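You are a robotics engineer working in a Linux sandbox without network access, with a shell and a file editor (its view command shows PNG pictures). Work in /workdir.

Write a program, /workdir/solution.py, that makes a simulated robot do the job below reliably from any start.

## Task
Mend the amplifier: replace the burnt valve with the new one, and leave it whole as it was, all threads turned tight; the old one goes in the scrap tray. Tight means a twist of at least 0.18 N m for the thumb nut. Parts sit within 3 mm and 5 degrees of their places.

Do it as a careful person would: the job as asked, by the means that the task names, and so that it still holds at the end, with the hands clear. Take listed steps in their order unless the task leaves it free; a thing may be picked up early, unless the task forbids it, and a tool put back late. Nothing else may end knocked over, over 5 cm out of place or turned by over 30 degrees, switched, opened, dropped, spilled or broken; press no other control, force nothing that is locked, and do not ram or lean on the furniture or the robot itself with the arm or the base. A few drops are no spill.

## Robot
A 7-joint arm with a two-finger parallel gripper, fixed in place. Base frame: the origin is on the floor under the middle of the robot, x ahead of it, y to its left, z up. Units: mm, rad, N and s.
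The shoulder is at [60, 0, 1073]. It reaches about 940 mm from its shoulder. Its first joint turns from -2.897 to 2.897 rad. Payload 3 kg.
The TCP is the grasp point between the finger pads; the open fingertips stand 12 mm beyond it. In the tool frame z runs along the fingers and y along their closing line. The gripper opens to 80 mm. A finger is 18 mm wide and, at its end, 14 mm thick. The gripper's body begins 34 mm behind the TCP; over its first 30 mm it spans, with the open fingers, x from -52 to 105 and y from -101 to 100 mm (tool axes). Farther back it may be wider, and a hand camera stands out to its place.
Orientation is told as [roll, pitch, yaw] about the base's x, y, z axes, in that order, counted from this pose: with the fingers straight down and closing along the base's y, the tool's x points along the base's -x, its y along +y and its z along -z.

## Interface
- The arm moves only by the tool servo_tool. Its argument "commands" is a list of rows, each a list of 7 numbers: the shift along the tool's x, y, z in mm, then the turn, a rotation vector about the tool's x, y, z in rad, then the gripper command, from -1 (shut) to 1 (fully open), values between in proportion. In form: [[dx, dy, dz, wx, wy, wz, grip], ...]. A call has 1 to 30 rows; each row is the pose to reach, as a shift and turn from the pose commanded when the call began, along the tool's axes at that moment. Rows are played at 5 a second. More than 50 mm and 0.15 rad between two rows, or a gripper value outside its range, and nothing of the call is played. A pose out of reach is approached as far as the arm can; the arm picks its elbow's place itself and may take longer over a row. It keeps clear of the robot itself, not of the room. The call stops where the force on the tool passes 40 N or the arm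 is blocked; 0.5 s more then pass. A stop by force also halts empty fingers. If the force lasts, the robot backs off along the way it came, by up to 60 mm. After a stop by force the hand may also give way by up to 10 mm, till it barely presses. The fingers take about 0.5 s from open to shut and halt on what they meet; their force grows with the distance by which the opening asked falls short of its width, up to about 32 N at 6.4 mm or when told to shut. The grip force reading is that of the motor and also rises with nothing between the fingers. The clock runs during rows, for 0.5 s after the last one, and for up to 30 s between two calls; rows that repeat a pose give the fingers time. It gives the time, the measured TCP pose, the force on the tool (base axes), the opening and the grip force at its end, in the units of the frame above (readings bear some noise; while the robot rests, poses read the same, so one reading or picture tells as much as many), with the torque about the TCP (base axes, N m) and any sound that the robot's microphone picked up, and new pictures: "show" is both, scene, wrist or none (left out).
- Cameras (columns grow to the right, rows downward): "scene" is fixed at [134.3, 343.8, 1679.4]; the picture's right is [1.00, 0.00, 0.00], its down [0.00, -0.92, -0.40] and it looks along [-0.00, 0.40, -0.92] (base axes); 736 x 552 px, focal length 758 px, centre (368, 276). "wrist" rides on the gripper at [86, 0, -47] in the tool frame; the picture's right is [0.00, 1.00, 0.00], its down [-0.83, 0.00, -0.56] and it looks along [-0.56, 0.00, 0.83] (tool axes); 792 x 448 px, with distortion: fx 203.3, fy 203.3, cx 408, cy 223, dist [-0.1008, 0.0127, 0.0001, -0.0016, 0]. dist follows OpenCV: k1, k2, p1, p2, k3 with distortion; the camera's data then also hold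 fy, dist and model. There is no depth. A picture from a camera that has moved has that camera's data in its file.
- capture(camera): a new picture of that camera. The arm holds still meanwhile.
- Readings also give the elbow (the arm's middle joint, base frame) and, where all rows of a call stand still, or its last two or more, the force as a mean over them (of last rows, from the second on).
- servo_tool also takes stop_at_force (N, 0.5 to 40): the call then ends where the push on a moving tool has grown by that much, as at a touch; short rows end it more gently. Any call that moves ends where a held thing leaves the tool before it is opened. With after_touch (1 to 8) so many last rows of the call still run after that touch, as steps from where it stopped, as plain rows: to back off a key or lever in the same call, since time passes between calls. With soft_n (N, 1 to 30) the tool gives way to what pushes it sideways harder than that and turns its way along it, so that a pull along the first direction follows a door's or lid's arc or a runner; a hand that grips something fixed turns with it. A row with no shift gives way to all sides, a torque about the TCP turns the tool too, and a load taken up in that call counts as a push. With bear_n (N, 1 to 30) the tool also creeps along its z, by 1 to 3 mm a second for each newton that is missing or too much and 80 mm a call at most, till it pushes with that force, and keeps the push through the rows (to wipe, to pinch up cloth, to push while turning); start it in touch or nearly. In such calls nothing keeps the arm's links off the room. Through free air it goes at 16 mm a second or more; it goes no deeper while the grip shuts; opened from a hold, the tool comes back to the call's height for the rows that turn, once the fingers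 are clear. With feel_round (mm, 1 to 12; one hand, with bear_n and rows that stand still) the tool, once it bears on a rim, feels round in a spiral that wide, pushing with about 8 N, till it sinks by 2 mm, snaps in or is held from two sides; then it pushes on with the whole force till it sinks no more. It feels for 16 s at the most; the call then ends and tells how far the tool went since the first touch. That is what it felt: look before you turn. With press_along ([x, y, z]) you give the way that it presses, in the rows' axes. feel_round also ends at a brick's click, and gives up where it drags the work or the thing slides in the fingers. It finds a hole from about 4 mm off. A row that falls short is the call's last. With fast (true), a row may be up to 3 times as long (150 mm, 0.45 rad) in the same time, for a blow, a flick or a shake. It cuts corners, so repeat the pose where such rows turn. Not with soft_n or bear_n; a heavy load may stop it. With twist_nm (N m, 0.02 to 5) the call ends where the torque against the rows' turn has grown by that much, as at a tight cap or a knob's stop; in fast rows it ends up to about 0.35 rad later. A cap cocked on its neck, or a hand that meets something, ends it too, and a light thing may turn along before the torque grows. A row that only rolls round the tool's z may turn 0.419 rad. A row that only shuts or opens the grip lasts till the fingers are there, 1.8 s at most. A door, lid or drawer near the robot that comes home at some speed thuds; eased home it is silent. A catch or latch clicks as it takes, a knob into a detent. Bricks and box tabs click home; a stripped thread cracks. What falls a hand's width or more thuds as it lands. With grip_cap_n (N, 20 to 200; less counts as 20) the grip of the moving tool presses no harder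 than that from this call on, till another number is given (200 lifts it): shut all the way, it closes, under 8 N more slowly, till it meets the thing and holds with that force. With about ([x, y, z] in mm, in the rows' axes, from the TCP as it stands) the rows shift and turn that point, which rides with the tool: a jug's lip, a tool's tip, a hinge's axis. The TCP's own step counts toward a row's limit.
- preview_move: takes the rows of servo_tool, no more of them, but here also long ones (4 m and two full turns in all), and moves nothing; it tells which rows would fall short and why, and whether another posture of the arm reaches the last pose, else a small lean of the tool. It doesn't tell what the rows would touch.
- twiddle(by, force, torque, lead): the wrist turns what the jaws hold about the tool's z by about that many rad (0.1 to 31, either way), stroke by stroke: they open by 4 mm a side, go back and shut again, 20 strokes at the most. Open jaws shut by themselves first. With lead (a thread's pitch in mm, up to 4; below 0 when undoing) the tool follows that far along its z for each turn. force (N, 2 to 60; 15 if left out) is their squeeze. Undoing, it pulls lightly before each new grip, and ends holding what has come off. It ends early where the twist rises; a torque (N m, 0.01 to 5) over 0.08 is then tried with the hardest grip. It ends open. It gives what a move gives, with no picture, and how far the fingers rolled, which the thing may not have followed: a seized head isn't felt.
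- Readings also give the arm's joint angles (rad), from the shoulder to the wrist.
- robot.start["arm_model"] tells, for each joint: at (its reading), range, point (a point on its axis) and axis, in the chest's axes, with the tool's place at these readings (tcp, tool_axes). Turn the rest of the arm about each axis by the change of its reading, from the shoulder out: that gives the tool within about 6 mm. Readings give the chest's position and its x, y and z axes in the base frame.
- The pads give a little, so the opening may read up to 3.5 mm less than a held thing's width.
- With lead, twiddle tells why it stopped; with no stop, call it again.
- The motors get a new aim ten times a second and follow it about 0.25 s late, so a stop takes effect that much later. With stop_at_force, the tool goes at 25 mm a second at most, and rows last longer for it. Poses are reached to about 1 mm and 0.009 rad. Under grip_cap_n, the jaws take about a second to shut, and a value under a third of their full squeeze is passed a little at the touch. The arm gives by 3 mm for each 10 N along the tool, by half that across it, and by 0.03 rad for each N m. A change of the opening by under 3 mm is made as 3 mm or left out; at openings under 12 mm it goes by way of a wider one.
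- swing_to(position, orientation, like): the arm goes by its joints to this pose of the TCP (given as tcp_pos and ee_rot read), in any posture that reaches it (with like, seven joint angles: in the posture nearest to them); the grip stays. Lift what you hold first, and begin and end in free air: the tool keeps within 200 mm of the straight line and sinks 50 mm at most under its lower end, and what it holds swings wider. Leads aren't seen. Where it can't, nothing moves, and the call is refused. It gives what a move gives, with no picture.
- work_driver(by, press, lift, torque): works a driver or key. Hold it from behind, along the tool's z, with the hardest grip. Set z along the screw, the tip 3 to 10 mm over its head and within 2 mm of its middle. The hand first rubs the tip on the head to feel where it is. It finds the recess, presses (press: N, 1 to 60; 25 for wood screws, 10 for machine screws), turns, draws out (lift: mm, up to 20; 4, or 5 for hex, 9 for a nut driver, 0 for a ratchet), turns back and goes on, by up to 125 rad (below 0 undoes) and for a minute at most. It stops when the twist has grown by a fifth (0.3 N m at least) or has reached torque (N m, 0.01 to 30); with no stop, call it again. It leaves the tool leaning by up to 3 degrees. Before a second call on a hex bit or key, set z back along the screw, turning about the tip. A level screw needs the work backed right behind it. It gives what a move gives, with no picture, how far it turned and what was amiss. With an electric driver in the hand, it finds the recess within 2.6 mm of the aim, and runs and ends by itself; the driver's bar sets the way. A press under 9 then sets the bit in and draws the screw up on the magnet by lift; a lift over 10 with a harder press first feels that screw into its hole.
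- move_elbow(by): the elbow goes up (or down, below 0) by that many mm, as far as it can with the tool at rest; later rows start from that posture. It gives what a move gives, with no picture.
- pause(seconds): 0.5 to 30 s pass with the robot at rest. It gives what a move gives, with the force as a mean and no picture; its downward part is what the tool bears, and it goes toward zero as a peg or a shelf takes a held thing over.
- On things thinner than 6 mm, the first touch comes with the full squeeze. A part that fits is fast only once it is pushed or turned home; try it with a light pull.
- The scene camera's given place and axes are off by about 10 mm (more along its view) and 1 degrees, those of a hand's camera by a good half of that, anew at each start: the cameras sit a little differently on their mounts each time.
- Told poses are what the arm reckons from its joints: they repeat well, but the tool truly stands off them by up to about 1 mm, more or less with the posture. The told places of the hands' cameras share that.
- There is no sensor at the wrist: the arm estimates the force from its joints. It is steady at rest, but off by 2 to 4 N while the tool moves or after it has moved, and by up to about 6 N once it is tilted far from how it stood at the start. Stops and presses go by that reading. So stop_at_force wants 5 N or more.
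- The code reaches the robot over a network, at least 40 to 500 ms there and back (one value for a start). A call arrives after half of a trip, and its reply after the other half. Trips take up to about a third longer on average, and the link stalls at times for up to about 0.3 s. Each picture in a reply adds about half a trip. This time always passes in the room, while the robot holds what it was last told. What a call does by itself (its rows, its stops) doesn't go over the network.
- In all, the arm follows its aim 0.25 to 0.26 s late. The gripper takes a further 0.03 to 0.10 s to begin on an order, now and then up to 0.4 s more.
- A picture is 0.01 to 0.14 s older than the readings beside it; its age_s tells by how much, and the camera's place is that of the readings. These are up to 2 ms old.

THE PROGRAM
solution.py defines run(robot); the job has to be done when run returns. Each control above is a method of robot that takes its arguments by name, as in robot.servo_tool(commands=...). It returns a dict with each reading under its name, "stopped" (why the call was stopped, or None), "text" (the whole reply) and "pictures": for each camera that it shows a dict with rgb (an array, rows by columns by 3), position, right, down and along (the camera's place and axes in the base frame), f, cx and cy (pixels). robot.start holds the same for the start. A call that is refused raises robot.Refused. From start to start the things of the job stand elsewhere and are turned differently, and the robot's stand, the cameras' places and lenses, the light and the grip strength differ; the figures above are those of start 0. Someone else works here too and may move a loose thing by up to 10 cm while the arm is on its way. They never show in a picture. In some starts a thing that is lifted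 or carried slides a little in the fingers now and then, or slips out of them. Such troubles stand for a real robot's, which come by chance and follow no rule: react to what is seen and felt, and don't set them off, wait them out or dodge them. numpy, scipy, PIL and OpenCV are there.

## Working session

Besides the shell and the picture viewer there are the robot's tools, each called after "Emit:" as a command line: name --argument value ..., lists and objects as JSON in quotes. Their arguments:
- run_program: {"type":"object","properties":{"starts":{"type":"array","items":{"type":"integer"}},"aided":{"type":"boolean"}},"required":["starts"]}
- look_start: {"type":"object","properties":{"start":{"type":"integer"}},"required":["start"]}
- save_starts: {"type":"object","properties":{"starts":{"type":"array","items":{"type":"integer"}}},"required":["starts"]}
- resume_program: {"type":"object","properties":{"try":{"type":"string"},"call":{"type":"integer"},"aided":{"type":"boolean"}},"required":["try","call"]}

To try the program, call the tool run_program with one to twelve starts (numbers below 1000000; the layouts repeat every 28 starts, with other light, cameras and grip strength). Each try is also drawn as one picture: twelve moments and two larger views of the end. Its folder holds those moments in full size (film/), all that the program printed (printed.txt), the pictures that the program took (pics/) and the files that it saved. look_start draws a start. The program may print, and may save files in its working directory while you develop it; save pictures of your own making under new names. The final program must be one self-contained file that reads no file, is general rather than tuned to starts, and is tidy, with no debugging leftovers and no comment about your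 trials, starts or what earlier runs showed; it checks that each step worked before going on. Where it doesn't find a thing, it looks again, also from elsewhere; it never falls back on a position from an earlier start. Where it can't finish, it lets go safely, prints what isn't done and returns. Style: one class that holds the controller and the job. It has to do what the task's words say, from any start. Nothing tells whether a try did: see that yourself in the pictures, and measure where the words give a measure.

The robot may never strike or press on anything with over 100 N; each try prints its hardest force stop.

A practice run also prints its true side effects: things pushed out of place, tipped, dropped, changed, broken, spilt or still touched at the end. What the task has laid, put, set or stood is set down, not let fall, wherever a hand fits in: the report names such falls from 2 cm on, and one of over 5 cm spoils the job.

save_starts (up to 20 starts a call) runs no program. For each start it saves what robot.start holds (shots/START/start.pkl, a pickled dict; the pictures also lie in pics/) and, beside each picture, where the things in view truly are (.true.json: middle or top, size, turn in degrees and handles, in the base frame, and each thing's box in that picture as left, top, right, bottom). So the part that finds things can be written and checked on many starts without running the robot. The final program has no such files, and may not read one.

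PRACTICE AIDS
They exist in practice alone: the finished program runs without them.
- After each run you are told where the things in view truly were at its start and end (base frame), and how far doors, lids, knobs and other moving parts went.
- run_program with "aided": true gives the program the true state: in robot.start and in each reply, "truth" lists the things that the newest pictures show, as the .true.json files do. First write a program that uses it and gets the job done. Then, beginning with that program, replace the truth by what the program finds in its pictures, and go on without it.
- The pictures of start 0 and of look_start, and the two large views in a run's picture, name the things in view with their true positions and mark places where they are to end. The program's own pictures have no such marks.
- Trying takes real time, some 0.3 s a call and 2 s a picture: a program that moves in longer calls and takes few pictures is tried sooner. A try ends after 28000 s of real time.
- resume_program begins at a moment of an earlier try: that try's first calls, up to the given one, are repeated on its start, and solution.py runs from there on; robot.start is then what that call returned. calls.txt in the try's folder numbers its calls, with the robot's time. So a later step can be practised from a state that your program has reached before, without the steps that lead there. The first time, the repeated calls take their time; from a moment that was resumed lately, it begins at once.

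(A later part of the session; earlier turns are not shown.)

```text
truly, at the end (base frame, mm): valve cage middle [174.0, 683.0, 844.0], turned -45.0 degrees; rectifier middle [148.0, 709.0, 828.0], turned -45.0 degrees; new valve middle [199.0, 658.0, 833.0], turned -128.0 degrees; thumb nut middle [174.0, 683.0, 898.0], turned -66.0 degrees; burnt valve middle [381.0, 541.0, 759.0], turned -157.0 degrees; scrap top [388.0, 536.0, 744.0], turned -45.0 degrees; amplifier chassis middle [198.0, 707.0, 821.0], turned -45.0 degrees; valve holder middle [260.0, 458.0, 749.0], turned -45.0 degrees; leaflet middle [475.0, 802.0, 873.0], turned -45.0 degrees; scrap tray middle [388.0, 536.0, 755.0], turned -45.0 degrees
34.6,-0.1] err [-0.5,-0.0,0.2] tilt 0 vs 0.0
   227 confirm nut share 1.00 err [-0.6,-0.2,0.2] tilt 0 vs 0.0
   232 feel False at [295.0,-134.8,17.3] goal [294.9,-134.7,16.9] F [-1.4, -1.3, -1.3]
234 t582 > fit_nut []
   238 measure_load nut share 0.56 moved [-0.1,0.0,0.1] [0.0,-0.4,0.0] w 24.8 err [-0.7,-0.1,-0.3] tilt 0 vs 0.1
   244 feel True at [-0.2,-0.5,172.3] goal [0.2,-0.1,167.5] F [1.4, -0.4, -2.9]
   245 twiddle [0.1,-0.8,170.3] ('', 12.497) w 38.7
   251 twiddle [-0.9,-0.1,166.6] ('', 12.497) w 38.9
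   256 twiddle [-0.6,-0.1,166.0] ('', 12.497) w 38.9
   ! 260 twiddle the twist at the wrist rose to the torque asked for [] [173.7, 683.4, 908.6] 38.7
   260 twiddle [-0.6,-0.1,168.3] ('the twist at the wrist rose to the torque asked for', 0.838) w 38.7
260 t772 > tighten_nut []
   283 stroke mean -0.090 max -0.005
   308 stroke mean 0.155 max 0.335
END calls 310 time 817.9 cpu 100 side -35 [1.08,0.65,0.17,2.06,2.53,1.0,0.16]





























































































































































































































































































































































































































































































































































































































































































































































































































































































































































































































































































































































































































































































































































































































































































































































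SUMMARY [] fitted ['cage', 'new valve', 'nut'] True

start 85: the program ran to its end; ended at 887 s after 322 calls; force stops 0; side effects: none; picture: runs/065_start85/film.png
truly, at the start (base frame, mm): valve cage middle [174.0, 612.0, 844.0], turned -45.0 degrees; rectifier middle [148.0, 638.0, 828.0], turned -45.0 degrees; new valve middle [309.0, 369.0, 755.0], turned 44.0 degrees; thumb nut middle [174.0, 612.0, 898.0], turned -45.0 degrees; burnt valve middle [199.0, 587.0, 833.0], turned -45.0 degrees; scrap top [387.0, 465.0, 744.0], turned -45.0 degrees; valve holder middle [257.0, 359.0, 749.0], turned -64.0 degrees; scrap tray middle [387.0, 465.0, 755.0], turned -45.0 degrees
truly, at the end (base frame, mm): valve cage middle [174.0, 612.0, 844.0], turned -45.0 degrees; rectifier middle [148.0, 638.0, 828.0], turned -45.0 degrees; new valve middle [199.0, 587.0, 833.0], turned -69.0 degrees; thumb nut middle [174.0, 612.0, 898.0], turned -110.0 degrees; burnt valve middle [395.0, 458.0, 759.0], turned -132.0 degrees; scrap top [387.0, 465.0, 744.0], turned -45.0 degrees; amplifier chassis middle [198.0, 637.0, 821.0], turned -45.0 degrees; leaflet middle [456.0, 675.0, 873.0], turned -46.0 degrees; scrap tray middle [387.0, 465.0, 755.0], turned -45.0 degrees; valve holder middle [257.0, 359.0, 749.0], turned -64.0 degrees
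re 1.00 err [0.9,0.1,0.5] tilt 0 vs 0.0
   243 feel False at [94.7,-135.1,17.4] goal [94.8,-135.6,16.7] F [-0.4, 1.2, 1.0]
245 t624 > fit_nut []
   249 measure_load nut share 0.52 moved [2.3,0.0,-1.8] [0.0,-1.4,0.0] w 25.2 err [2.5,-0.7,2.4] tilt 0 vs 1.6
   255 feel True at [-1.4,1.5,179.9] goal [-1.6,1.2,165.9] F [-1.0, -0.1, 0.7]
   262 feel True at [-0.1,0.1,172.1] goal [-0.6,0.4,165.9] F [-0.2, -0.3, 1.5]
   263 twiddle [0.0,0.3,170.8] ('', 12.497) w 39.5
   266 twiddle [-0.2,-0.1,167.4] ('', 12.497) w 38.8
   269 twiddle [0.5,0.0,167.1] ('', 12.497) w 39.9
   ! 272 twiddle the twist at the wrist rose to the torque asked for [] [174.6, 610.8, 909.1] 38.8
   272 twiddle [0.9,-1.3,168.3] ('the twist at the wrist rose to the torque asked for', 2.635) w 38.8
272 t839 > tighten_nut []
   295 stroke mean -0.141 max -0.068
   320 stroke mean 0.173 max 0.365
END calls 322 time 886.5 cpu 104 side -35 [1.04,0.53,0.14,2.31,2.52,1.13,0.12]













































































































































































































































































































































































































































































































































































































































































































































































































































































































































































































































































































































































































































































































































































































































































































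















































SUMMARY [] fitted ['cage', 'new valve', 'nut'] True

start 86: the program ran to its end; ended at 810 s after 314 calls; force stops 0; side effects: none; picture: runs/065_start86/film.png
truly, at the start (base frame, mm): valve cage middle [90.0, 656.0, 844.0], turned 0.0 degrees; rectifier middle [54.0, 656.0, 828.0], turned 0.0 degrees; new valve middle [172.0, 548.0, 755.0], turned 173.0 degrees; thumb nut middle [90.0, 656.0, 898.0], turned 0.0 degrees; burnt valve middle [126.0, 656.0, 833.0], turned 0.0 degrees; scrap top [345.0, 703.0, 744.0], turned 0.0 degrees
truly, at the end (base frame, mm): valve cage middle [90.0, 655.0, 844.0], turned 0.0 degrees; rectifier middle [54.0, 656.0, 828.0], turned 0.0 degrees; new valve middle [125.0, 657.0, 833.0], turned -99.0 degrees; thumb nut middle [90.0, 656.0, 898.0], turned 142.0 degrees; burnt valve middle [334.0, 698.0, 759.0], turned -113.0 degrees; scrap top [345.0, 703.0, 744.0], turned 0.0 degrees; amplifier chassis middle [90.0, 690.0, 821.0], turned 0.0 degrees; valve holder middle [310.0, 558.0, 749.0], turned 0.0 degrees; leaflet middle [198.0, 952.0, 873.0], turned -16.0 degrees; scrap tray middle [345.0, 703.0, 755.0], turned 0.0 degrees
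-45.0,-135.0,-0.2] err [0.5,0.2,0.2] tilt 0 vs 0.0
   235 confirm nut share 1.00 err [0.5,-0.1,-0.0] tilt 0 vs 0.0
   237 feel False at [-45.3,-135.5,17.1] goal [-45.1,-135.2,16.6] F [0.7, -0.1, 1.1]
239 t582 > fit_nut []
   243 measure_load nut share 0.84 moved [-0.4,0.0,0.0] [0.0,-0.7,0.0] w 25.4 err [-0.1,0.3,-0.3] tilt 1 vs 0.4
   249 feel True at [-0.0,-0.4,172.1] goal [0.2,-0.7,167.5] F [-1.4, 0.2, 1.8]
   250 twiddle [-0.0,-0.1,170.1] ('', 12.497) w 39.9
   253 twiddle [0.1,-0.1,166.5] ('', 12.497) w 38.9
   259 twiddle [-0.1,-0.1,167.0] ('', 12.497) w 38.9
   ! 265 twiddle the twist at the wrist rose to the torque asked for [] [90.2, 655.9, 908.3] 38.9
   265 twiddle [-0.1,-0.3,167.9] ('the twist at the wrist rose to the torque asked for', 0.384) w 38.9
265 t768 > tighten_nut []
   288 stroke mean -0.186 max -0.113
   312 stroke mean 0.070 max 0.287
END calls 314 time 810.3 cpu 98 side -42 [1.2,0.73,0.02,1.91,1.83,1.26,0.48]













































































































































































































































































































































































































































































































































































































































































































































































































































































































































































































































































































































































































































































































































































































































































































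















































SUMMARY [] fitted ['cage', 'new valve', 'nut'] True

start 87: the program ran to its end; ended at 1213 s after 420 calls; force stops 0; side effects: va cage on the floor; picture: runs/065_start87/film.png
truly, at the start (base frame, mm): valve cage middle [245.0, 612.0, 844.0], turned -45.0 degrees; rectifier middle [219.0, 638.0, 828.0], turned -45.0 degrees; new valve middle [344.0, 302.0, 755.0], turned 165.0 degrees; thumb nut middle [245.0, 612.0, 898.0], turned -45.0 degrees; burnt valve middle [270.0, 587.0, 833.0], turned -45.0 degrees; scrap top [458.0, 465.0, 744.0], turned -45.0 degrees; valve holder middle [331.0, 387.0, 749.0], turned -45.0 degrees
truly, at the end (base frame, mm): valve cage middle [-281.0, 343.0, 27.0], turned -85.0 degrees; rectifier middle [219.0, 638.0, 828.0], turned -45.0 degrees; new valve middle [344.0, 302.0, 755.0], turned 165.0 degrees; thumb nut middle [216.0, 449.0, 748.0], turned 96.0 degrees; burnt valve middle [270.0, 587.0, 833.0], turned -45.0 degrees; scrap top [458.0, 465.0, 744.0], turned -45.0 degrees; amplifier chassis middle [269.0, 637.0, 821.0], turned -45.0 degrees; valve holder middle [331.0, 387.0, 749.0], turned -45.0 degrees; scrap tray middle [458.0, 465.0, 755.0], turned -45.0 degrees; leaflet middle [598.0, 743.0, 873.0], turned -49.0 degrees
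 fitted
END calls 420 time 1212.5 cpu 435 side -35 [0.96,0.57,0.1,2.21,2.37,1.13,0.21]





























































































































































































































































































































































































































































































































































































































































































































































































































































































































































































































































































































































































































































































































































































































































































































































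SUMMARY ['77:Trouble: something is in the way of the cage.', "89:held thing left the tool; the commanded pose is now the measured one ['heard: thud'] [90.7, 576.6, 886.0] 50.6", '89:Trouble: the cage slipped out of the fingers.', "90:! 90 swing_to None ['heard: thud'] [115.6, 608.7, 983.0] 50.6", '111:Trouble: the cage was not found.', '138:Trouble: the cage was not found.', '167:Trouble: the cage was not found.', '196:Trouble: the cage was not found.', '223:Trouble: the cage was not found.', '252:Trouble: the cage was not found.', '281:Trouble: the cage was not found.', '308:Trouble: the cage was not found.', '335:Trouble: the cage was not found.', '362:Trouble: the cage was not found.', '389:Trouble: the cage was not found.', '418:Trouble: the cage was not found.', '420:the burnt valve is not in the tray, the new valve is not fitted, the cage is not fitted, the nut is not fitted'] fitted [] False

start 89: the program ran to its end; ended at 834 s after 310 calls; force stops 0; side effects: none; picture: runs/065_start89/film.png
truly, at the start (base frame, mm): valve cage middle [456.0, 510.0, 844.0], turned -90.0 degrees; rectifier middle [456.0, 546.0, 828.0], turned -90.0 degrees; new valve middle [339.0, 413.0, 755.0], turned 161.0 degrees; thumb nut middle [456.0, 510.0, 898.0], turned -90.0 degrees; burnt valve middle [456.0, 474.0, 833.0], turned -90.0 degrees; scrap top [503.0, 255.0, 744.0], turned -90.0 degrees; machine head middle [329.0, 23.0, 764.0], turned -98.0 degrees; machine head middle [329.0, -50.0, 764.0], turned -85.0 degrees; scrap tray middle [503.0, 255.0, 755.0], turned -90.0 degrees; valve holder middle [358.0, 290.0, 749.0], turned -90.0 degrees; machine head middle [329.0, -115.0, 764.0], turned -94.0 degrees; machine head middle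 [329.0, -187.0, 764.0], turned -81.0 degrees
truly, at the end (base frame, mm): valve cage middle [455.0, 511.0, 844.0], turned -90.0 degrees; rectifier middle [456.0, 546.0, 828.0], turned -90.0 degrees; new valve middle [456.0, 474.0, 833.0], turned 134.0 degrees; thumb nut middle [456.0, 510.0, 898.0], turned 54.0 degrees; burnt valve middle [500.0, 244.0, 759.0], turned 180.0 degrees; scrap top [503.0, 255.0, 744.0], turned -90.0 degrees; amplifier chassis middle [490.0, 510.0, 821.0], turned -90.0 degrees; valve holder middle [358.0, 290.0, 749.0], turned -90.0 degrees; scrap tray middle [503.0, 255.0, 755.0], turned -90.0 degrees; leaflet middle [787.0, 319.0, 873.0], turned -84.0 degrees
134.7,-0.3] err [-0.1,-0.5,-0.1] tilt 0 vs 0.0
   225 confirm nut share 1.00 err [-0.3,-0.5,-0.3] tilt 0 vs 0.0
   228 feel False at [-44.9,-134.8,16.5] goal [-45.3,-134.6,16.5] F [1.8, -1.7, 1.3]
230 t592 > fit_nut []
   234 measure_load nut share 0.59 moved [2.0,0.0,-1.9] [0.0,-1.1,0.0] w 24.8 err [1.0,-1.4,1.2] tilt 0 vs 1.0
   240 feel True at [-0.5,0.1,170.9] goal [-1.5,0.6,164.8] F [-1.6, -5.6, 1.5]
   241 twiddle [-0.2,0.2,168.5] ('', 12.497) w 38.9
   247 twiddle [-0.1,-0.2,166.5] ('', 12.497) w 38.9
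   253 twiddle [0.4,-0.0,166.4] ('', 12.497) w 38.8
   ! 259 twiddle the twist at the wrist rose to the torque asked for [] [454.7, 510.0, 907.6] 38.9
   259 twiddle [0.3,-0.5,167.4] ('the twist at the wrist rose to the torque asked for', 0.209) w 38.9
259 t788 > tighten_nut []
   283 stroke mean -0.083 max -0.030
   308 stroke mean 0.328 max 0.537
END calls 310 time 833.5 cpu 105 side -92 [1.16,0.64,-0.02,2.07,-1.87,1.28,-0.41]





























































































































































































































































































































































































































































































































































































































































































































































































































































































































































































































































































































































































































































































































































































































































































































































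SUMMARY [] fitted ['cage', 'new valve', 'nut'] True

start 91: the program ran to its end; ended at 781 s after 290 calls; force stops 0; side effects: none; picture: runs/065_start91/film.png
truly, at the start (base frame, mm): valve cage middle [139.0, 648.0, 844.0], turned -45.0 degrees; rectifier middle [113.0, 673.0, 828.0], turned -45.0 degrees; new valve middle [167.0, 365.0, 755.0], turned 179.0 degrees; thumb nut middle [139.0, 648.0, 898.0], turned -45.0 degrees; burnt valve middle [164.0, 622.0, 833.0], turned -45.0 degrees; scrap top [352.0, 501.0, 744.0], turned -45.0 degrees
truly, at the end (base frame, mm): valve cage middle [138.0, 648.0, 844.0], turned -45.0 degrees; rectifier middle [113.0, 673.0, 828.0], turned -45.0 degrees; new valve middle [164.0, 622.0, 833.0], turned -148.0 degrees; thumb nut middle [139.0, 648.0, 898.0], turned 64.0 degrees; burnt valve middle [357.0, 491.0, 759.0], turned -135.0 degrees; scrap top [352.0, 501.0, 744.0], turned -45.0 degrees; amplifier chassis middle [163.0, 672.0, 821.0], turned -45.0 degrees; valve holder middle [225.0, 423.0, 749.0], turned -45.0 degrees; scrap tray middle [352.0, 501.0, 755.0], turned -45.0 degrees; leaflet middle [452.0, 754.0, 873.0], turned -55.0 degrees
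pot nut [95.0,-135.6,-0.3] err [0.3,-0.4,-0.1] tilt 0 vs 0.0
   206 confirm nut share 0.99 err [0.0,-0.3,-0.1] tilt 0 vs 0.0
   210 feel False at [95.1,-135.4,16.1] goal [94.8,-135.4,16.7] F [2.1, 0.0, 2.5]
214 t544 > fit_nut []
   218 measure_load nut share 0.73 moved [0.2,0.0,-0.7] [0.0,0.9,0.0] w 25.4 err [0.4,-0.4,0.1] tilt 0 vs 1.4
   224 feel True at [-0.6,0.7,171.3] goal [-0.5,0.3,166.1] F [1.6, 1.7, 2.1]
   225 twiddle [0.8,-0.0,170.1] ('', 12.497) w 39.0
   229 twiddle [0.5,0.1,167.8] ('', 12.497) w 39.8
   235 twiddle [0.1,0.0,167.1] ('', 12.497) w 38.6
   ! 240 twiddle the twist at the wrist rose to the torque asked for [] [138.8, 647.5, 908.1] 39.8
   240 twiddle [0.3,0.2,167.9] ('the twist at the wrist rose to the torque asked for', 0.733) w 39.8
240 t734 > tighten_nut []
   263 stroke mean 0.014 max 0.062
   288 stroke mean 0.338 max 0.455
END calls 290 time 780.5 cpu 82 side -92 [1.65,0.61,-0.04,2.14,-2.19,1.17,-0.31]













































































































































































































































































































































































































































































































































































































































































































































































































































































































































































































































































































































































































































































































































































































































































































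















































SUMMARY [] fitted ['cage', 'new valve', 'nut'] True

start 93: the program ran to its end; ended at 886 s after 305 calls; force stops 0; side effects: none; picture: runs/065_start93/film.png
truly, at the start (base frame, mm): valve cage middle [542.0, -103.0, 844.0], turned -135.0 degrees; rectifier middle [567.0, -78.0, 828.0], turned -135.0 degrees; new valve middle [338.0, -167.0, 755.0], turned 155.0 degrees; thumb nut middle [542.0, -103.0, 898.0], turned -135.0 degrees; burnt valve middle [516.0, -129.0, 833.0], turned -135.0 degrees; scrap top [394.0, -317.0, 744.0], turned -135.0 degrees
truly, at the end (base frame, mm): valve cage middle [541.0, -103.0, 844.0], turned -135.0 degrees; rectifier middle [567.0, -78.0, 828.0], turned -135.0 degrees; new valve middle [516.0, -129.0, 833.0], turned -127.0 degrees; thumb nut middle [542.0, -103.0, 898.0], turned -15.0 degrees; burnt valve middle [401.0, -310.0, 759.0], turned 113.0 degrees; scrap top [395.0, -317.0, 744.0], turned -135.0 degrees; amplifier chassis middle [566.0, -128.0, 821.0], turned -135.0 degrees; valve holder middle [305.0, -126.0, 749.0], turned -135.0 degrees; leaflet middle [697.0, -382.0, 873.0], turned -123.0 degrees; scrap tray middle [395.0, -317.0, 755.0], turned -135.0 degrees
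ut [35.0,-135.3,-0.2] err [0.4,-0.8,0.1] tilt 0 vs 0.0
   230 confirm nut share 1.00 err [0.1,-0.8,-0.2] tilt 0 vs 0.0
   233 feel False at [34.3,-135.2,16.6] goal [34.8,-135.2,16.5] F [0.4, -0.2, 2.0]
235 t628 > fit_nut []
   239 measure_load nut share 0.74 moved [-0.1,0.0,0.1] [0.0,-0.7,0.0] w 25.1 err [-0.0,-0.3,0.4] tilt 0 vs 0.7
   245 feel True at [0.4,-0.4,171.3] goal [0.3,-0.3,167.0] F [0.5, 1.2, 3.1]
   246 twiddle [-0.0,0.1,169.6] ('', 12.497) w 39.8
   252 twiddle [0.2,-0.3,166.7] ('', 12.497) w 38.9
   255 twiddle [0.1,-0.3,166.1] ('', 12.497) w 38.7
   ! 258 twiddle the twist at the wrist rose to the torque asked for [] [541.4, -103.2, 909.1] 38.9
   258 twiddle [0.0,-0.4,168.8] ('the twist at the wrist rose to the torque asked for', 3.334) w 38.9
258 t843 > tighten_nut []
   281 stroke mean 0.026 max 0.087
   303 stroke mean 0.253 max 0.373
END calls 305 time 886.1 cpu 110 side -35 [-0.61,0.36,0.07,2.68,2.41,1.34,0.05]













































































































































































































































































































































































































































































































































































































































































































































































































































































































































































































































































































































































































































































































































































































































































































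















































SUMMARY [] fitted ['cage', 'new valve', 'nut'] True

start 96: the program ran to its end; ended at 905 s after 325 calls; force stops 0; side effects: none; picture: runs/065_start96/film.png
truly, at the start (base frame, mm): valve cage middle [506.0, -209.0, 844.0], turned -135.0 degrees; rectifier middle [532.0, -184.0, 828.0], turned -135.0 degrees; new valve middle [453.0, -134.0, 755.0], turned -28.0 degrees; thumb nut middle [506.0, -209.0, 898.0], turned -135.0 degrees; burnt valve middle [481.0, -235.0, 833.0], turned -135.0 degrees; scrap top [359.0, -423.0, 744.0], turned -135.0 degrees; valve holder middle [281.0, -296.0, 749.0], turned -135.0 degrees; scrap tray middle [359.0, -423.0, 755.0], turned -135.0 degrees; machine head middle [72.0, -464.0, 764.0], turned -143.0 degrees
truly, at the end (base frame, mm): valve cage middle [507.0, -209.0, 844.0], turned -135.0 degrees; rectifier middle [532.0, -184.0, 828.0], turned -135.0 degrees; new valve middle [481.0, -235.0, 833.0], turned 154.0 degrees; thumb nut middle [506.0, -209.0, 898.0], turned -180.0 degrees; burnt valve middle [363.0, -442.0, 759.0], turned -54.0 degrees; scrap top [359.0, -423.0, 744.0], turned -135.0 degrees; amplifier chassis middle [531.0, -234.0, 821.0], turned -135.0 degrees; valve holder middle [281.0, -296.0, 749.0], turned -135.0 degrees; leaflet middle [675.0, -487.0, 873.0], turned -145.0 degrees; scrap tray middle [359.0, -423.0, 755.0], turned -135.0 degrees
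0
   249 confirm nut share 1.00 err [0.0,-0.7,0.1] tilt 0 vs 0.0
   254 feel False at [55.5,-134.5,17.2] goal [55.4,-134.9,17.1] F [0.5, -1.5, 1.9]
256 t658 > fit_nut []
   260 measure_load nut share 0.80 moved [0.1,0.0,-0.6] [0.0,-0.8,0.0] w 25.2 err [-0.9,-0.9,0.9] tilt 0 vs 0.3
   266 feel True at [-0.2,0.2,172.0] goal [-0.2,0.2,166.5] F [2.0, -1.3, 1.6]
   267 twiddle [0.2,-0.3,170.0] ('', 12.497) w 39.8
   270 twiddle [-0.1,-0.1,166.8] ('', 12.497) w 38.9
   273 twiddle [0.1,-0.0,166.9] ('', 12.497) w 38.9
   ! 276 twiddle the twist at the wrist rose to the torque asked for [] [506.2, -208.4, 908.0] 39.1
   276 twiddle [-0.0,-0.0,168.0] ('the twist at the wrist rose to the torque asked for', 1.902) w 39.1
276 t852 > tighten_nut []
   300 stroke mean 0.097 max 0.237
   323 stroke mean 0.457 max 0.695
END calls 325 time 904.5 cpu 117 side -42 [-0.84,0.39,0.04,2.62,2.26,1.33,0.09]





























































































































































































































































































































































































































































































































































































































































































































































































































































































































































































































































































































































































































































































































































































































































































































































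SUMMARY ['197:Trouble: the cage slipped out of the fingers.'] fitted ['cage', 'new valve', 'nut'] True

start 97: the program ran to its end; ended at 976 s after 313 calls; force stops 0; side effects: none; picture: runs/065_start97/film.png
truly, at the start (base frame, mm): valve cage middle [103.0, 683.0, 844.0], turned -45.0 degrees; rectifier middle [78.0, 709.0, 828.0], turned -45.0 degrees; new valve middle [181.0, 455.0, 755.0], turned 149.0 degrees; thumb nut middle [103.0, 683.0, 898.0], turned -45.0 degrees; burnt valve middle [129.0, 658.0, 833.0], turned -45.0 degrees; scrap top [317.0, 536.0, 744.0], turned -45.0 degrees
truly, at the end (base frame, mm): valve cage middle [103.0, 683.0, 844.0], turned -45.0 degrees; rectifier middle [78.0, 709.0, 828.0], turned -45.0 degrees; new valve middle [129.0, 658.0, 833.0], turned -171.0 degrees; thumb nut middle [103.0, 683.0, 898.0], turned 63.0 degrees; burnt valve middle [325.0, 528.0, 759.0], turned -135.0 degrees; scrap top [317.0, 536.0, 744.0], turned -45.0 degrees; amplifier chassis middle [128.0, 707.0, 821.0], turned -45.0 degrees; scrap tray middle [317.0, 536.0, 755.0], turned -45.0 degrees; valve holder middle [227.0, 424.0, 749.0], turned -32.0 degrees; leaflet middle [461.0, 817.0, 873.0], turned -53.0 degrees
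,-135.4,-0.4] err [-0.1,0.1,-0.3] tilt 0 vs 0.0
   238 confirm nut share 1.00 err [-0.1,0.0,-0.6] tilt 0 vs 0.0
   240 feel False at [95.0,-135.3,16.3] goal [94.8,-135.4,16.3] F [-2.0, 1.0, -1.4]
242 t723 > fit_nut []
   246 measure_load nut share 0.77 moved [0.8,0.0,-0.2] [0.0,-0.2,0.0] w 24.8 err [-0.1,0.1,-0.2] tilt 0 vs 0.4
   252 feel True at [-0.6,0.0,171.1] goal [-0.7,0.4,166.9] F [-2.2, 0.5, -0.7]
   253 twiddle [-0.1,-0.2,169.0] ('', 12.497) w 38.8
   256 twiddle [-0.2,-0.2,166.7] ('', 12.497) w 38.8
   262 twiddle [0.1,-0.4,166.7] ('', 12.497) w 38.8
   ! 266 twiddle the twist at the wrist rose to the torque asked for [] [102.8, 683.4, 908.9] 38.8
   266 twiddle [-0.9,-0.2,168.8] ('the twist at the wrist rose to the torque asked for', 0.471) w 38.8
266 t918 > tighten_nut []
   289 stroke mean -0.155 max 0.033
   311 stroke mean 0.055 max 0.205
END calls 313 time 976.2 cpu 129 side -92 [1.7,0.67,-0.03,2.01,-2.11,1.16,-0.38]













































































































































































































































































































































































































































































































































































































































































































































































































































































































































































































































































































































































































































































































































































































































































































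















































SUMMARY [] fitted ['cage', 'new valve', 'nut'] True
```

```bash
cd /workdir && wc -l dev/p1.py dev/p2.py dev/p3.py && cat dev/wrap.py && cat dev/build.sh
```

```text
  257 dev/p1.py
  208 dev/p2.py
 1064 dev/p3.py
 1529 total


# ======== practice-only logging ========
import pickle as _pk, traceback as _tb, time as _time
_Base = Mender
import builtins as _bi
def print(*a):
    _bi.print(*a); t = ' '.join(map(str, a))
    if any(k in t for k in ('Trouble', 'FAILED', 'thud', 'Not done')) and 'SUMMARY' not in t: _ST.notes.append(f'{_ST.calls}:' + t.strip()[-110:])
_fit = fit_outlines
_ST = SimpleNamespace(n=0, calls=0, tag='', truth={}, fits=[], save=True, touched=set(), snaps={}, notes=[], holding=lambda: None)
def _draw(view, pose, faces, blockers):
    ps = []
    for s, t in faces:
        P, px, n, f = outline(view, pose, s, blockers); ps.append(px[f])
    a = np.vstack(ps + [project(view, pose[None, :3, 3]).clip(5, 440)]); x0, y0 = np.maximum(a.min(0) - 25, 0).astype(int); x1, y1 = (a.max(0) + 25).astype(int)
    im = (255 * (view.rgb[y0:y1, x0:x1, ::-1] / 255) ** .7).astype(np.uint8); sc = 320 / max(im.shape[:2])
    im = cv2.resize(im, None, fx=sc, fy=sc, interpolation=cv2.INTER_CUBIC)
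    for p in a: cv2.circle(im, tuple(np.round((p - [x0, y0] + .5) * sc - .5).astype(int).tolist()), 1, (0, 255, 0), -1)
    out = np.zeros((322, 322, 3), np.uint8); out[:im.shape[0], :im.shape[1]] = im; return out
def fit_outlines(views, pose_in, faces, spread, reaches, blockers=()):
    x, share = _fit(views, pose_in, faces, spread, reaches, blockers)
    _ST.last = (views[-1], pose_in(x, views[-1]), faces, blockers, share) if views else None
    return x, share
class _Rob:
    def __init__(s, robot): s.r = robot; s.start = robot.start; s.Refused = robot.Refused; s.seen(robot.start)
    def seen(s, r):
        s.q = r.get('joint angles') or s.q
        for t in r.get('truth') or []:
            o = _ST.truth.get(t['name']); c = lambda t: np.array(t.get('centre', t.get('top')))
            if o and t['name'] != 'machine head' and norm(c(o) - c(t)) > 2.5 and t['name'] not in _ST.touched: print('   MOVED', t['name'], o['call'], c(o), '->', _ST.calls, c(t), t.get('yaw'), t.get('tilt'))
            if t['name'] != _ST.holding(): _ST.touched.discard(t['name'])
            _ST.truth[t['name']] = dict(t, call=_ST.calls)
        if _ST.holding(): _ST.touched.add(_ST.holding())
    def __getattr__(s, name):
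        def f(**kw):
            try: r = getattr(s.r, name)(**kw)
            except s.Refused as e: _ST.calls += 1; print('   refused', name, e, 'from', s.q, 'to', kw.get('like') and _f(kw['like'], 2), kw.get('position') and _f(kw['position'])); raise
            _ST.calls += 1; s.seen(r)
            extra = [l for l in r.get('text', '').split('\n') if 'heard' in l]
            st = r.get('stopped')
            if extra or (st and 'as much as was asked' not in st): print('   !', _ST.calls, name, st, extra, r.get('tcp_pos'), r.get('grip_width'))
            return r
        return f
_TN = {'nut': ('thumb nut', 8), 'cage': ('valve cage', 46), 'tray': ('scrap', 4), 'holder': ('valve holder', 9), 'new valve': ('new valve', 45.5), 'burnt valve': ('burnt valve', 45.5)}
def _f(a, n=1): return str(np.round(np.array(a, float), n).tolist()).replace(' ', '')
class Mender(_Base):
    def __init__(s, robot):
        super().__init__(_Rob(robot)); _ST.holding = lambda: s.held and _TN[s.held][0]; s.tiles = []; s.pics = []
    def note_held(s, name, p):
        super().note_held(name, p); _ST.touched.add(_TN[name][0])
    def err(s, name, pose):
        t = _ST.truth.get(_TN[name][0])
        if not t or t['call'] < _ST.calls - 1: return ''
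        return f"err {_f(carry(pose, [0, 0, _TN[name][1]]) - carry(inv(s.frame), t.get('centre', t.get('top'))))} tilt {t.get('tilt')} vs {math.degrees(math.acos(min(1, pose[2, 2]))):.1f}"
    def tile(s, tag):
        if _ST.last:
            im = _draw(*_ST.last[:4]); cv2.putText(im, f'{_ST.calls} {tag} {_ST.last[4]:.2f}', (3, 14), 0, .45, (0, 0, 255), 1); s.tiles.append(im)
    def look(s, *a, **k):
        v = super().look(*a, **k)
        s.pics.append(dict(call=_ST.calls, stack=[f.name for f in _tb.extract_stack()[-14:-1] if f.name != 'w'], view={**vars(v), 'rgb': v.rgb.astype(np.uint8)}, tool=s.tool, frame=s.frame, mount=s.mount, held=s.held, in_hand=s.in_hand, where=dict(s.where), width=s.reply['grip_width'], truth={k: t for k, t in _ST.truth.items() if t['call'] == _ST.calls}))
        return v
    def finish(s):
        _pk.dump(s.pics, open('pics.pkl', 'wb')); _pk.dump(_ST.snaps, open('snaps.pkl', 'wb'))
        if s.tiles:
            t = s.tiles + [np.zeros_like(s.tiles[0])] * (-len(s.tiles) % 6); cv2.imwrite('fits.png', np.vstack([np.hstack(t[i:i + 6]) for i in range(0, len(t), 6)]))
def _wrap(name, after=None):
    base = getattr(_Base, name, None)
    if base is None: return
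    def w(s, *a, **k):
        if after is None: print(f"{_ST.calls} t{s.reply['time']:.0f} > {name} {[x for x in a if isinstance(x, str)]}")
        if after is None: _ST.snaps[_ST.calls] = _pk.dumps({k: v for k, v in vars(s).items() if k not in ('robot', 'tiles', 'pics', 'reply')})
        before = s.in_hand
        if name in ('twiddle', 'nut_lifts'): _ST.touched.add('thumb nut')
        try: r = base(s, *a, **k)
        except RuntimeError:
            if name == 'confirm': s.tile('FAILED ' + a[0])
            raise
        if after: print('  ', _ST.calls, name, after(s, a, r, before))
        return r
    setattr(Mender, name, w)
for _n in 'find_amplifier plan_side unscrew_nut park take_cage locate search pull_valve scrap_valve take_valve shift_valve slide_valve lay_valve fit_valve take_nut fit_cage survey fit_nut tighten_nut recover'.split(): _wrap(_n)
def _ml(s, a, r, before):
    s.tile(s.held); d = s.in_hand @ inv(before)
    return f"{s.held} share {_ST.last[4]:.2f} moved {_f(d[:3, 3])} {_f(np.degrees(rotvec(d)))} w {s.reply['grip_width']} {s.err(s.held, s.load)}"
_wrap('measure_load', _ml)
def _do(s, a, r, b):
    s.tile('descend ' + a[0]); return f"{a[0]} share {_ST.last[4]:.2f} {s.err(a[0], s.where[a[0]])}"
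_wrap('confirm', _do)
_wrap('spot', lambda s, a, r, b: f"{a[0]} {None if r is None else _f(r[:3, 3]) + ' ' + s.err(a[0], r)}")
_wrap('feel', lambda s, a, r, b: f"{r} at {_f(s.tool[:3, 3])} goal {_f(a[0][:3, 3])} F {s.reply['force']}")
_wrap('twiddle', lambda s, a, r, b: f"{_f(s.tool[:3, 3])} {r} w {s.reply['grip_width']}")
_wrap('stroke', lambda s, a, r, b: f"mean {r.mean():.3f} max {r.max():.3f}")
_wrap('calibrate', lambda s, a, r, b: f"{r} share {_ST.last and _ST.last[4]:.2f} {s.err('cage', shift(z=DECK)) if 'valve cage' in _ST.truth else ''} mount {_f(s.mount[:3, 3])}")
_wrap('correct', lambda s, a, r, b: f"bias {_f(inv(s.frame)[:3, :3] @ s.bias[:3, 3])}")
_wrap('nut_lifts', lambda s, a, r, b: f"{r} {s.reply['force']}")
_wrap('settle_cage', lambda s, a, r, b: f"{r} {_f(s.tool[:3, 3])} goal {_f(a[0][:3, 3])}")
_wrap('push_valve', lambda s, a, r, b: f"{r} {_f(s.tool[:3, 3])} F {s.reply['force']}")
_wrap('let_go', lambda s, a, r, b: f"tool {_f(s.tool[:3, 3])}")
def run(robot):
    m = Mender(robot); t0 = _time.process_time()
    try: m.mend()
    except Exception: print('FAILED', _tb.format_exc())
    print('END calls', _ST.calls, 'time', m.reply['time'], 'cpu', round(_time.process_time() - t0), 'side', m.side and round(math.degrees(rotvec(m.side.seat)[2]) - 180), m.side and _f(m.side.joints, 2))
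    m.finish(); print('\n' * 1500 + '\nSUMMARY', _ST.notes, 'fitted', sorted(m.fitted), m.scrapped)
#!/bin/bash
cd /workdir; cat dev/p1.py dev/p2.py dev/p3.py > dev/sol.py
if [ "$1" = final ]; then cp dev/sol.py solution.py; else cat dev/sol.py dev/wrap.py $1 > solution.py; fi
python -c "import solution" && wc -l dev/sol.py
```

```bash
cd /workdir && cat dev/p2.py
```

```text
def skin(blocks, spacing):
    """Points spread over the faces of boxes."""
    clouds = []
    for box in blocks:
        axes = [np.linspace(-1, 1, int(2 * half / spacing) + 2) for half in box.half]
        grid = np.stack(np.meshgrid(*axes), -1).reshape(-1, 3)
        clouds.append(carry(box.pose, grid[abs(grid).max(1) == 1] * box.half))
    return np.vstack(clouds)


def clearance(points, blocks):
    """The least distance from points to boxes, negative inside one."""
    least = 99.
    for box in blocks:
        outside = abs(carry(inv(box.pose), points)) - box.half
        outside = outside[outside.max(1) < max(least, 0)]
        if len(outside):
            least = min(least, (norm(outside.clip(0), axis=1) + outside.max(1).clip(max=0)).min())
    return least


def rod(radius, heights):
    """Boxes that together nearly fill an upright cylinder."""
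    return [block((-.87 * radius, .87 * radius), (-radius / 2, radius / 2), heights, turn(z=k * math.pi / 3))
            for k in range(3)]


def between_pads(pose):
    """A part's pose in the tool frame, once the flat pads have centred and squared it."""
    y, z = (0, math.copysign(1, pose[1, 1]), 0), pose[:3, 2] * (1, 0, 1) / norm(pose[[0, 2], 2])
    squared = shift(pose[0, 3], 0, pose[2, 3])
    squared[:3, :3] = np.c_[np.cross(y, z), y, z]
    return squared


def upright_tilt(pose):
    """The tilt of the hand at which a part stands upright, from the part's pose in the tool frame."""
    return math.atan2(pose[0, 2], -pose[2, 2])


def overhead(x, y, z, yaw, tilt=0.):
    """A tool pose with the fingers down and the camera looking toward yaw."""
    return shift(x, y, z) @ turn(z=yaw) @ turn(y=tilt) @ FINGERS_DOWN


def valve_grip(at, slope=0., short=0., roll=0., flip=0):
    """A tool pose across a valve, that far from its foot and short of its axis. The fingers slope toward the foot,
    and the camera is on the dome's side unless the hand is flipped."""
    return (shift(z=at) @ turn(z=math.pi + roll) @ shift(x=short) @ turn(y=-math.pi / 2 - slope)
            @ turn(z=flip * math.pi))


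def finger_blocks(opening):
    return [block((-9, 9), (side * (opening / 2 + inner), side * (opening / 2 + outer)), z) for side in (-1, 1)
            for inner, outer, z in ((0, 14, (-10, FINGERTIP)), (2, 23, (-22, -10)), (6, 31, (-34, -22)))]


def hand_points(opening):
    return np.vstack([skin(finger_blocks(opening), 4), HAND_BODY])


def lying(x, y, floor, yaw):
    """The pose of a valve on its side."""
    return shift(x, y, floor + VALVE.level) @ turn(z=yaw) @ VALVE.rest


def brownness(view, pose):
    """The ratio of red to blue in a valve's glass, against that of the whole picture."""
    seen = view.eye @ pose
    across = np.cross(seen[:3, 2], seen[:3, 3])
    glass = [carry(seen, (0, 0, z)) + across * k / norm(across) for z in range(44, 72, 2) for k in range(-6, 7, 3)]
    inside, whole = (np.median((rgb[..., 0] + 8) / (rgb[..., 2] + 8))
                     for rgb in (colours(view, project(view, np.array(glass))[None]), view.rgb))
    return inside / whole


def amplifier_likeness(view, poses):
    """How well the dark and light patches of the amplifier match a view, for each of some poses."""
    points, darkness = AMPLIFIER_SHADES[:, :3], AMPLIFIER_SHADES[:, 3]
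    seen = shade(colours(view, np.array([project(view, carry(view.eye @ pose, points)) for pose in poses])), DARK)
    return seen @ (darkness - darkness.mean()) / len(darkness) / darkness.std() / np.sqrt(seen.var(1) + .01)


def nut_solids(seen):
    """The nut as a camera sees it, given its pose in the camera's frame: brass, with the nearer end of its bore."""
    return [(KNURL, 1), (COLLAR, 1), (lathe((2.4, 16 if seen[:3, 2] @ seen[:3, 3] < 0 else 0)), 0)]


def middle(name, pose):
    """The point by which a thing's place is reckoned."""
    return (pose @ inv(PARTS[name].rest))[:3, 3]


def on_bench(points):
    """How far the points stay inside the free part of the bench."""
    low, high = np.transpose(FREE_BENCH)
    return min((points[:, :2] - low).min(), (high - points[:, :2]).min())


FINGERS_DOWN = turn(y=math.pi)
CAMERA_AT, FINGERTIP = (86, 0, -47), 12
PALM = block((-52, 6), (-101, 101), (-110, -37))
HAND_BODY = np.vstack([
    skin([block((-54, 34), (-103, 103), (-70, -32)), block((34, 110), (-24, 24), (-70, -32))], 10),
    skin([block((-54, 34), (-103, 103), (-110, -70)), block((-55, 55), (-55, 55), (-230, -110))], 25)])
TILT_RANGE = (-.5, .87)  # how far the hand can tilt with its fingertips on the bench
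MAST = (-159, 180)  # where the robot's own mast stands, in the base frame
LOOKOUT, UPRIGHT = (-.3, 0, 2.1, 0, 1.3, 0), (-.1, 0, .4, 0, .3, 0)  # postures, without the first joint

# The amplifier and its surroundings.
DECK, CAGE_TOP, CRUISE = 58, 150, 290
SOCKET = shift(36, 0, 47)
SEATS = {'nut': shift(z=CAGE_TOP), 'cage': shift(z=DECK), 'burnt valve': SOCKET, 'new valve': SOCKET}
THREAD_PITCH, THREAD_LENGTH, TIGHT = .8, 5.5, .18
THREAD_ANGLE = THREAD_LENGTH / THREAD_PITCH * math.tau
AMPLIFIER = [block((-135, 135), (-38, 122), (0, DECK)), block((2, 60), (-56, -38), (0, 44)),
             block((64, 118), (64, 112), (DECK, 106)), block((-124, -54), (62, 114), (DECK, 120)),
             block((-14, 14), (74, 102), (DECK, 110)), block((-50, -22), (-14, 14), (DECK, 128))]
STUD = block((-2.5, 2.5), (-2.5, 2.5), (DECK, 163))
BENCH = block((-700, 900), (-210, 500), (-60, 0))
NEIGHBOURS = block((465, 900), (-210, 300), (0, 50))
FREE_BENCH = ((-165, 430), (-195, 115))
SEARCH_AREA = ((-200, 480), (-240, 200))

# Places for the hand camera: x, y, z, yaw and, for some, tilt.
OVERVIEW, FRONT_VIEW = (0, -150, 370, 1.57), (0, -250, 250, 1.57, -.5)
BENCH_VIEWS = [(20, -130, 300, 1.57), (290, -130, 300, 1.57)]
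SPARE_VIEWS = [(150, -200, 280, 1.57), (340, 20, 280, 3.), (-110, -120, 280, .6), (90, 40, 320, 3.75),
               (-70, 50, 310, -.7)]
CALIBRATION_VIEWS = [(-110, -70, 290, .3), FRONT_VIEW, (120, -30, 290, 3.), (80, 60, 310, 3.9),
                     (-30, -20, 310, 1.57, .35), (-70, 50, 310, -.7)] + BENCH_VIEWS

# How the hand holds the parts, and the room that it needs at the tray and at a lying valve.
NUT_HOLD, CAGE_HOLD, VALVE_HOLD = 17, 77, valve_grip(65, .14)
TRAY_ROOM = skin([block((-80, 80), (-60, 60), (0, 55)), block((-70, 70), (-110, 110), (50, 120)),
                  block((-150, 150), (-35, 35), (50, 120))], 15)
VALVE_ROOM = np.vstack([carry(hold, hand_points(44)[::3]) for hold in (VALVE_HOLD, valve_grip(45, flip=1))])

# Holds on the loose nut, each with a cost: the plain ones, and for tight corners those with the very tips or a lean.
NUT_HOLDS = ([(overhead(0, 0, NUT_HOLD, 0, tilt), 0) for tilt in (*TILT_RANGE, -.25, 0, .3, .65)]
             + [(overhead(math.copysign(9, tilt), 0, NUT_HOLD, 0, tilt), 25) for tilt in (*TILT_RANGE, .65)]
             + [(overhead(0, 0, NUT_HOLD + 1, 0) @ turn(x=lean), 15) for lean in (-.13, .13)])

# Holds on a lying valve, each with a cost: those fit for the socket, others that lift it, and those on its crown.
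READY_HOLDS = [(valve_grip(at, slope, 1.5), abs(at - 63) / 8 + abs(slope - .14) * 10)
               for at in (60, 63, 66, 69) for slope in (.08, .14)]
LIFTING_HOLDS, CROWN_HOLDS = (
    [(valve_grip(at, slope, short, roll, flip), abs(at - 45) / 20 + abs(slope) * 4 + abs(roll) * 10)
     for at in (21, 40, 47, 54, 61, 68, 75) for slope in (-.3, -.15, 0, .15, .3) for flip in (0, 1)
     for short, roll in depths] for depths in ([(3, 0), (6, -.15), (6, .15)], [(17, 0), (10, -.35), (10, .35)]))

VALVE_BASE, VALVE_PLATE = (lathe((16, 11), (16, 32)), DARK), (lathe((8.5, 40), (8.5, 74)), DARK)
VALVE_DOME = (lathe((14.3, 77), *[(14.3 * math.cos(a), 80 + 12 * math.sin(a)) for a in np.linspace(0, 1.5, 8)]), None)
KNURL, COLLAR = lathe((12.4, 6), (12.4, 16)), lathe((6.7, 0), (6.7, 6))
NUT_RESTS = [(0, 11), (math.pi, 5), (.65, 12.3), (math.pi / 2, 12.4)]  # tilt, and height of the knurl's middle
CAGE_BLOCK = block((-60, 60), (-27, 27), (0, 92))
HOLDER_BLOCK = block((-30, 30), (-30, 30), (0, 18))

# A thing fills its blocks and shows the outlines of its faces, unless its core hides them. From above it shows
# a pattern in its tint, at a level over what it rests on; rest is its pose seen from the pattern's middle.
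# Standoffs say how far above and beside it the camera goes for a close look. Grip is the opening asked to hold it:
# only a little under its width, so that the fingers can't fling it away should it slip. Loose is the opening that
# goes round it, and berth is the place near which it is best set aside.
VALVE = SimpleNamespace(
    grip=21, blocks=[block((-10, 10), (-10, 10), (0, 11)), block((-14, 14), (-15, 15), (11, 91))],
    faces=[VALVE_BASE, VALVE_PLATE, VALVE_DOME], standoffs=[(210, 45), (260, 45)],
    core=rod(14.5, (12, 31)) + rod(7, (33, 76)) + rod(12.5, (78, 84)),
    tint=DARK, level=15.5, rest=turn(y=math.pi / 2 + .035) @ shift(z=-40.5), yaws=np.radians(range(0, 360, 10)),
    pattern=[((-44, 56), (-23, 23), 0), ((-38, -29), (-9, 9), .45), ((-10, 35), (-13.5, 13.5), .25),
             ((-30, -8), (-16, 16), 1), ((-8, 36), (-10, 10), .55), ((-7, -1), (-6, 6), .3)])
NUT = SimpleNamespace(
    grip=20.5, loose=38, berth=(90, -120), blocks=[block((-11, 11), (-11, 11), (0, 16))], faces=[(KNURL, YELLOW)],
    core=[], standoffs=[(150, 100), (200, 125), (250, 145)], tint=YELLOW, level=11, rest=shift(z=-11), yaws=[0.],
    pattern=[((-21, 21), (-21, 21), 0), ((-13, 13), (-6, 6), 1), ((-6, 6), (-13, 13), 1), ((-10, 10), (-10, 10), 1)])
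CAGE = SimpleNamespace(
    grip=50, loose=74, berth=(-90, -120), blocks=[CAGE_BLOCK], faces=[(corners(CAGE_BLOCK), DARK)], core=[],
    standoffs=[(205, 45)], tint=DARK, level=85, rest=shift(z=-85), yaws=np.radians(range(0, 180, 6)),
    pattern=[((-76, 76), (-42, 42), 0), ((-62, 62), (-29, 29), 1)])
TRAY = SimpleNamespace(
    blocks=[block((-75, 75), (-55, 55), (0, 2))] + [block((70 * k, 75 * k), (-55, 55), (0, 30)) for k in (-1, 1)]
    + [block((-75, 75), (50 * k, 55 * k), (0, 30)) for k in (-1, 1)],
    faces=[(np.vstack([lathe((13, 0), (14.5, 30)) + [60 * a, 40 * b, 0] for a in (-1, 1) for b in (-1, 1)]), RED)],
    core=[], standoffs=[(268, 45)], tint=RED, level=22, rest=shift(z=-22), yaws=np.radians(range(0, 180, 6)),
    pattern=[((-90, 90), (-70, 70), 0), ((-75, 75), (-55, 55), 1)])
HOLDER = SimpleNamespace(
    blocks=[HOLDER_BLOCK], faces=[(corners(HOLDER_BLOCK), WOOD)], core=[],
    tint=WOOD, level=16, rest=shift(z=-16), yaws=np.radians(range(0, 90, 10)),
    pattern=[((-42, 42), (-42, 42), 0), ((-30, 30), (-30, 30), 1), ((-9, 9), (-9, 9), np.nan)])
PARTS = {'cage': CAGE, 'tray': TRAY, 'holder': HOLDER, 'new valve': VALVE, 'burnt valve': VALVE, 'nut': NUT}

# The outlines that show of a part between the fingers. The new valve's base is dark only on its top rim.
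HELD_FACES = {'cage': CAGE.faces, 'nut': NUT.faces + [(lathe((2.4, 16)), DARK)],
              'burnt valve': [VALVE_BASE, VALVE_DOME], 'new valve': [(lathe((16, 31)), DARK), VALVE_DOME]}

# The closed amplifier as it shows in a picture: its outlines, and patches with their darkness.
CLOSED_CAGE = placed(shift(z=DECK), [CAGE_BLOCK])
AMPLIFIER_FACES = [(KNURL + [0, 0, CAGE_TOP], YELLOW), (corners(CLOSED_CAGE[0]), DARK),
                   (corners(block((-135, 135), (-38, 122), (DECK, DECK))), None),
                   (corners(block((-135, 135), (-38, -38), (8, DECK))), BEIGE)]
AMPLIFIER_SHADES = np.array([
    (a, b, z, darkness) for x, y, z, darkness in (
        ((-55, 55), (18, 24), CAGE_TOP, 1), ((-55, 55), (-24, -18), CAGE_TOP, 1), ((-57, -30), (-24, 24), CAGE_TOP, 1),
        ((30, 57), (-24, 24), CAGE_TOP, 1), ((68, 114), (74, 100), 106, 1), ((-120, -58), (74, 100), 120, 1),
        ((85, 130), (-33, 30), DECK, 0), ((-130, -85), (-33, 30), DECK, 0), ((-50, -20), (108, 118), DECK, 0),
        ((25, 55), (108, 118), DECK, 0), ((-125, 125), (-38, -38), 50, -.3), ((-125, 125), (-90, -70), 0, -.2))
    for a in np.linspace(*x, 6) for b in np.linspace(*y, 3)])
```

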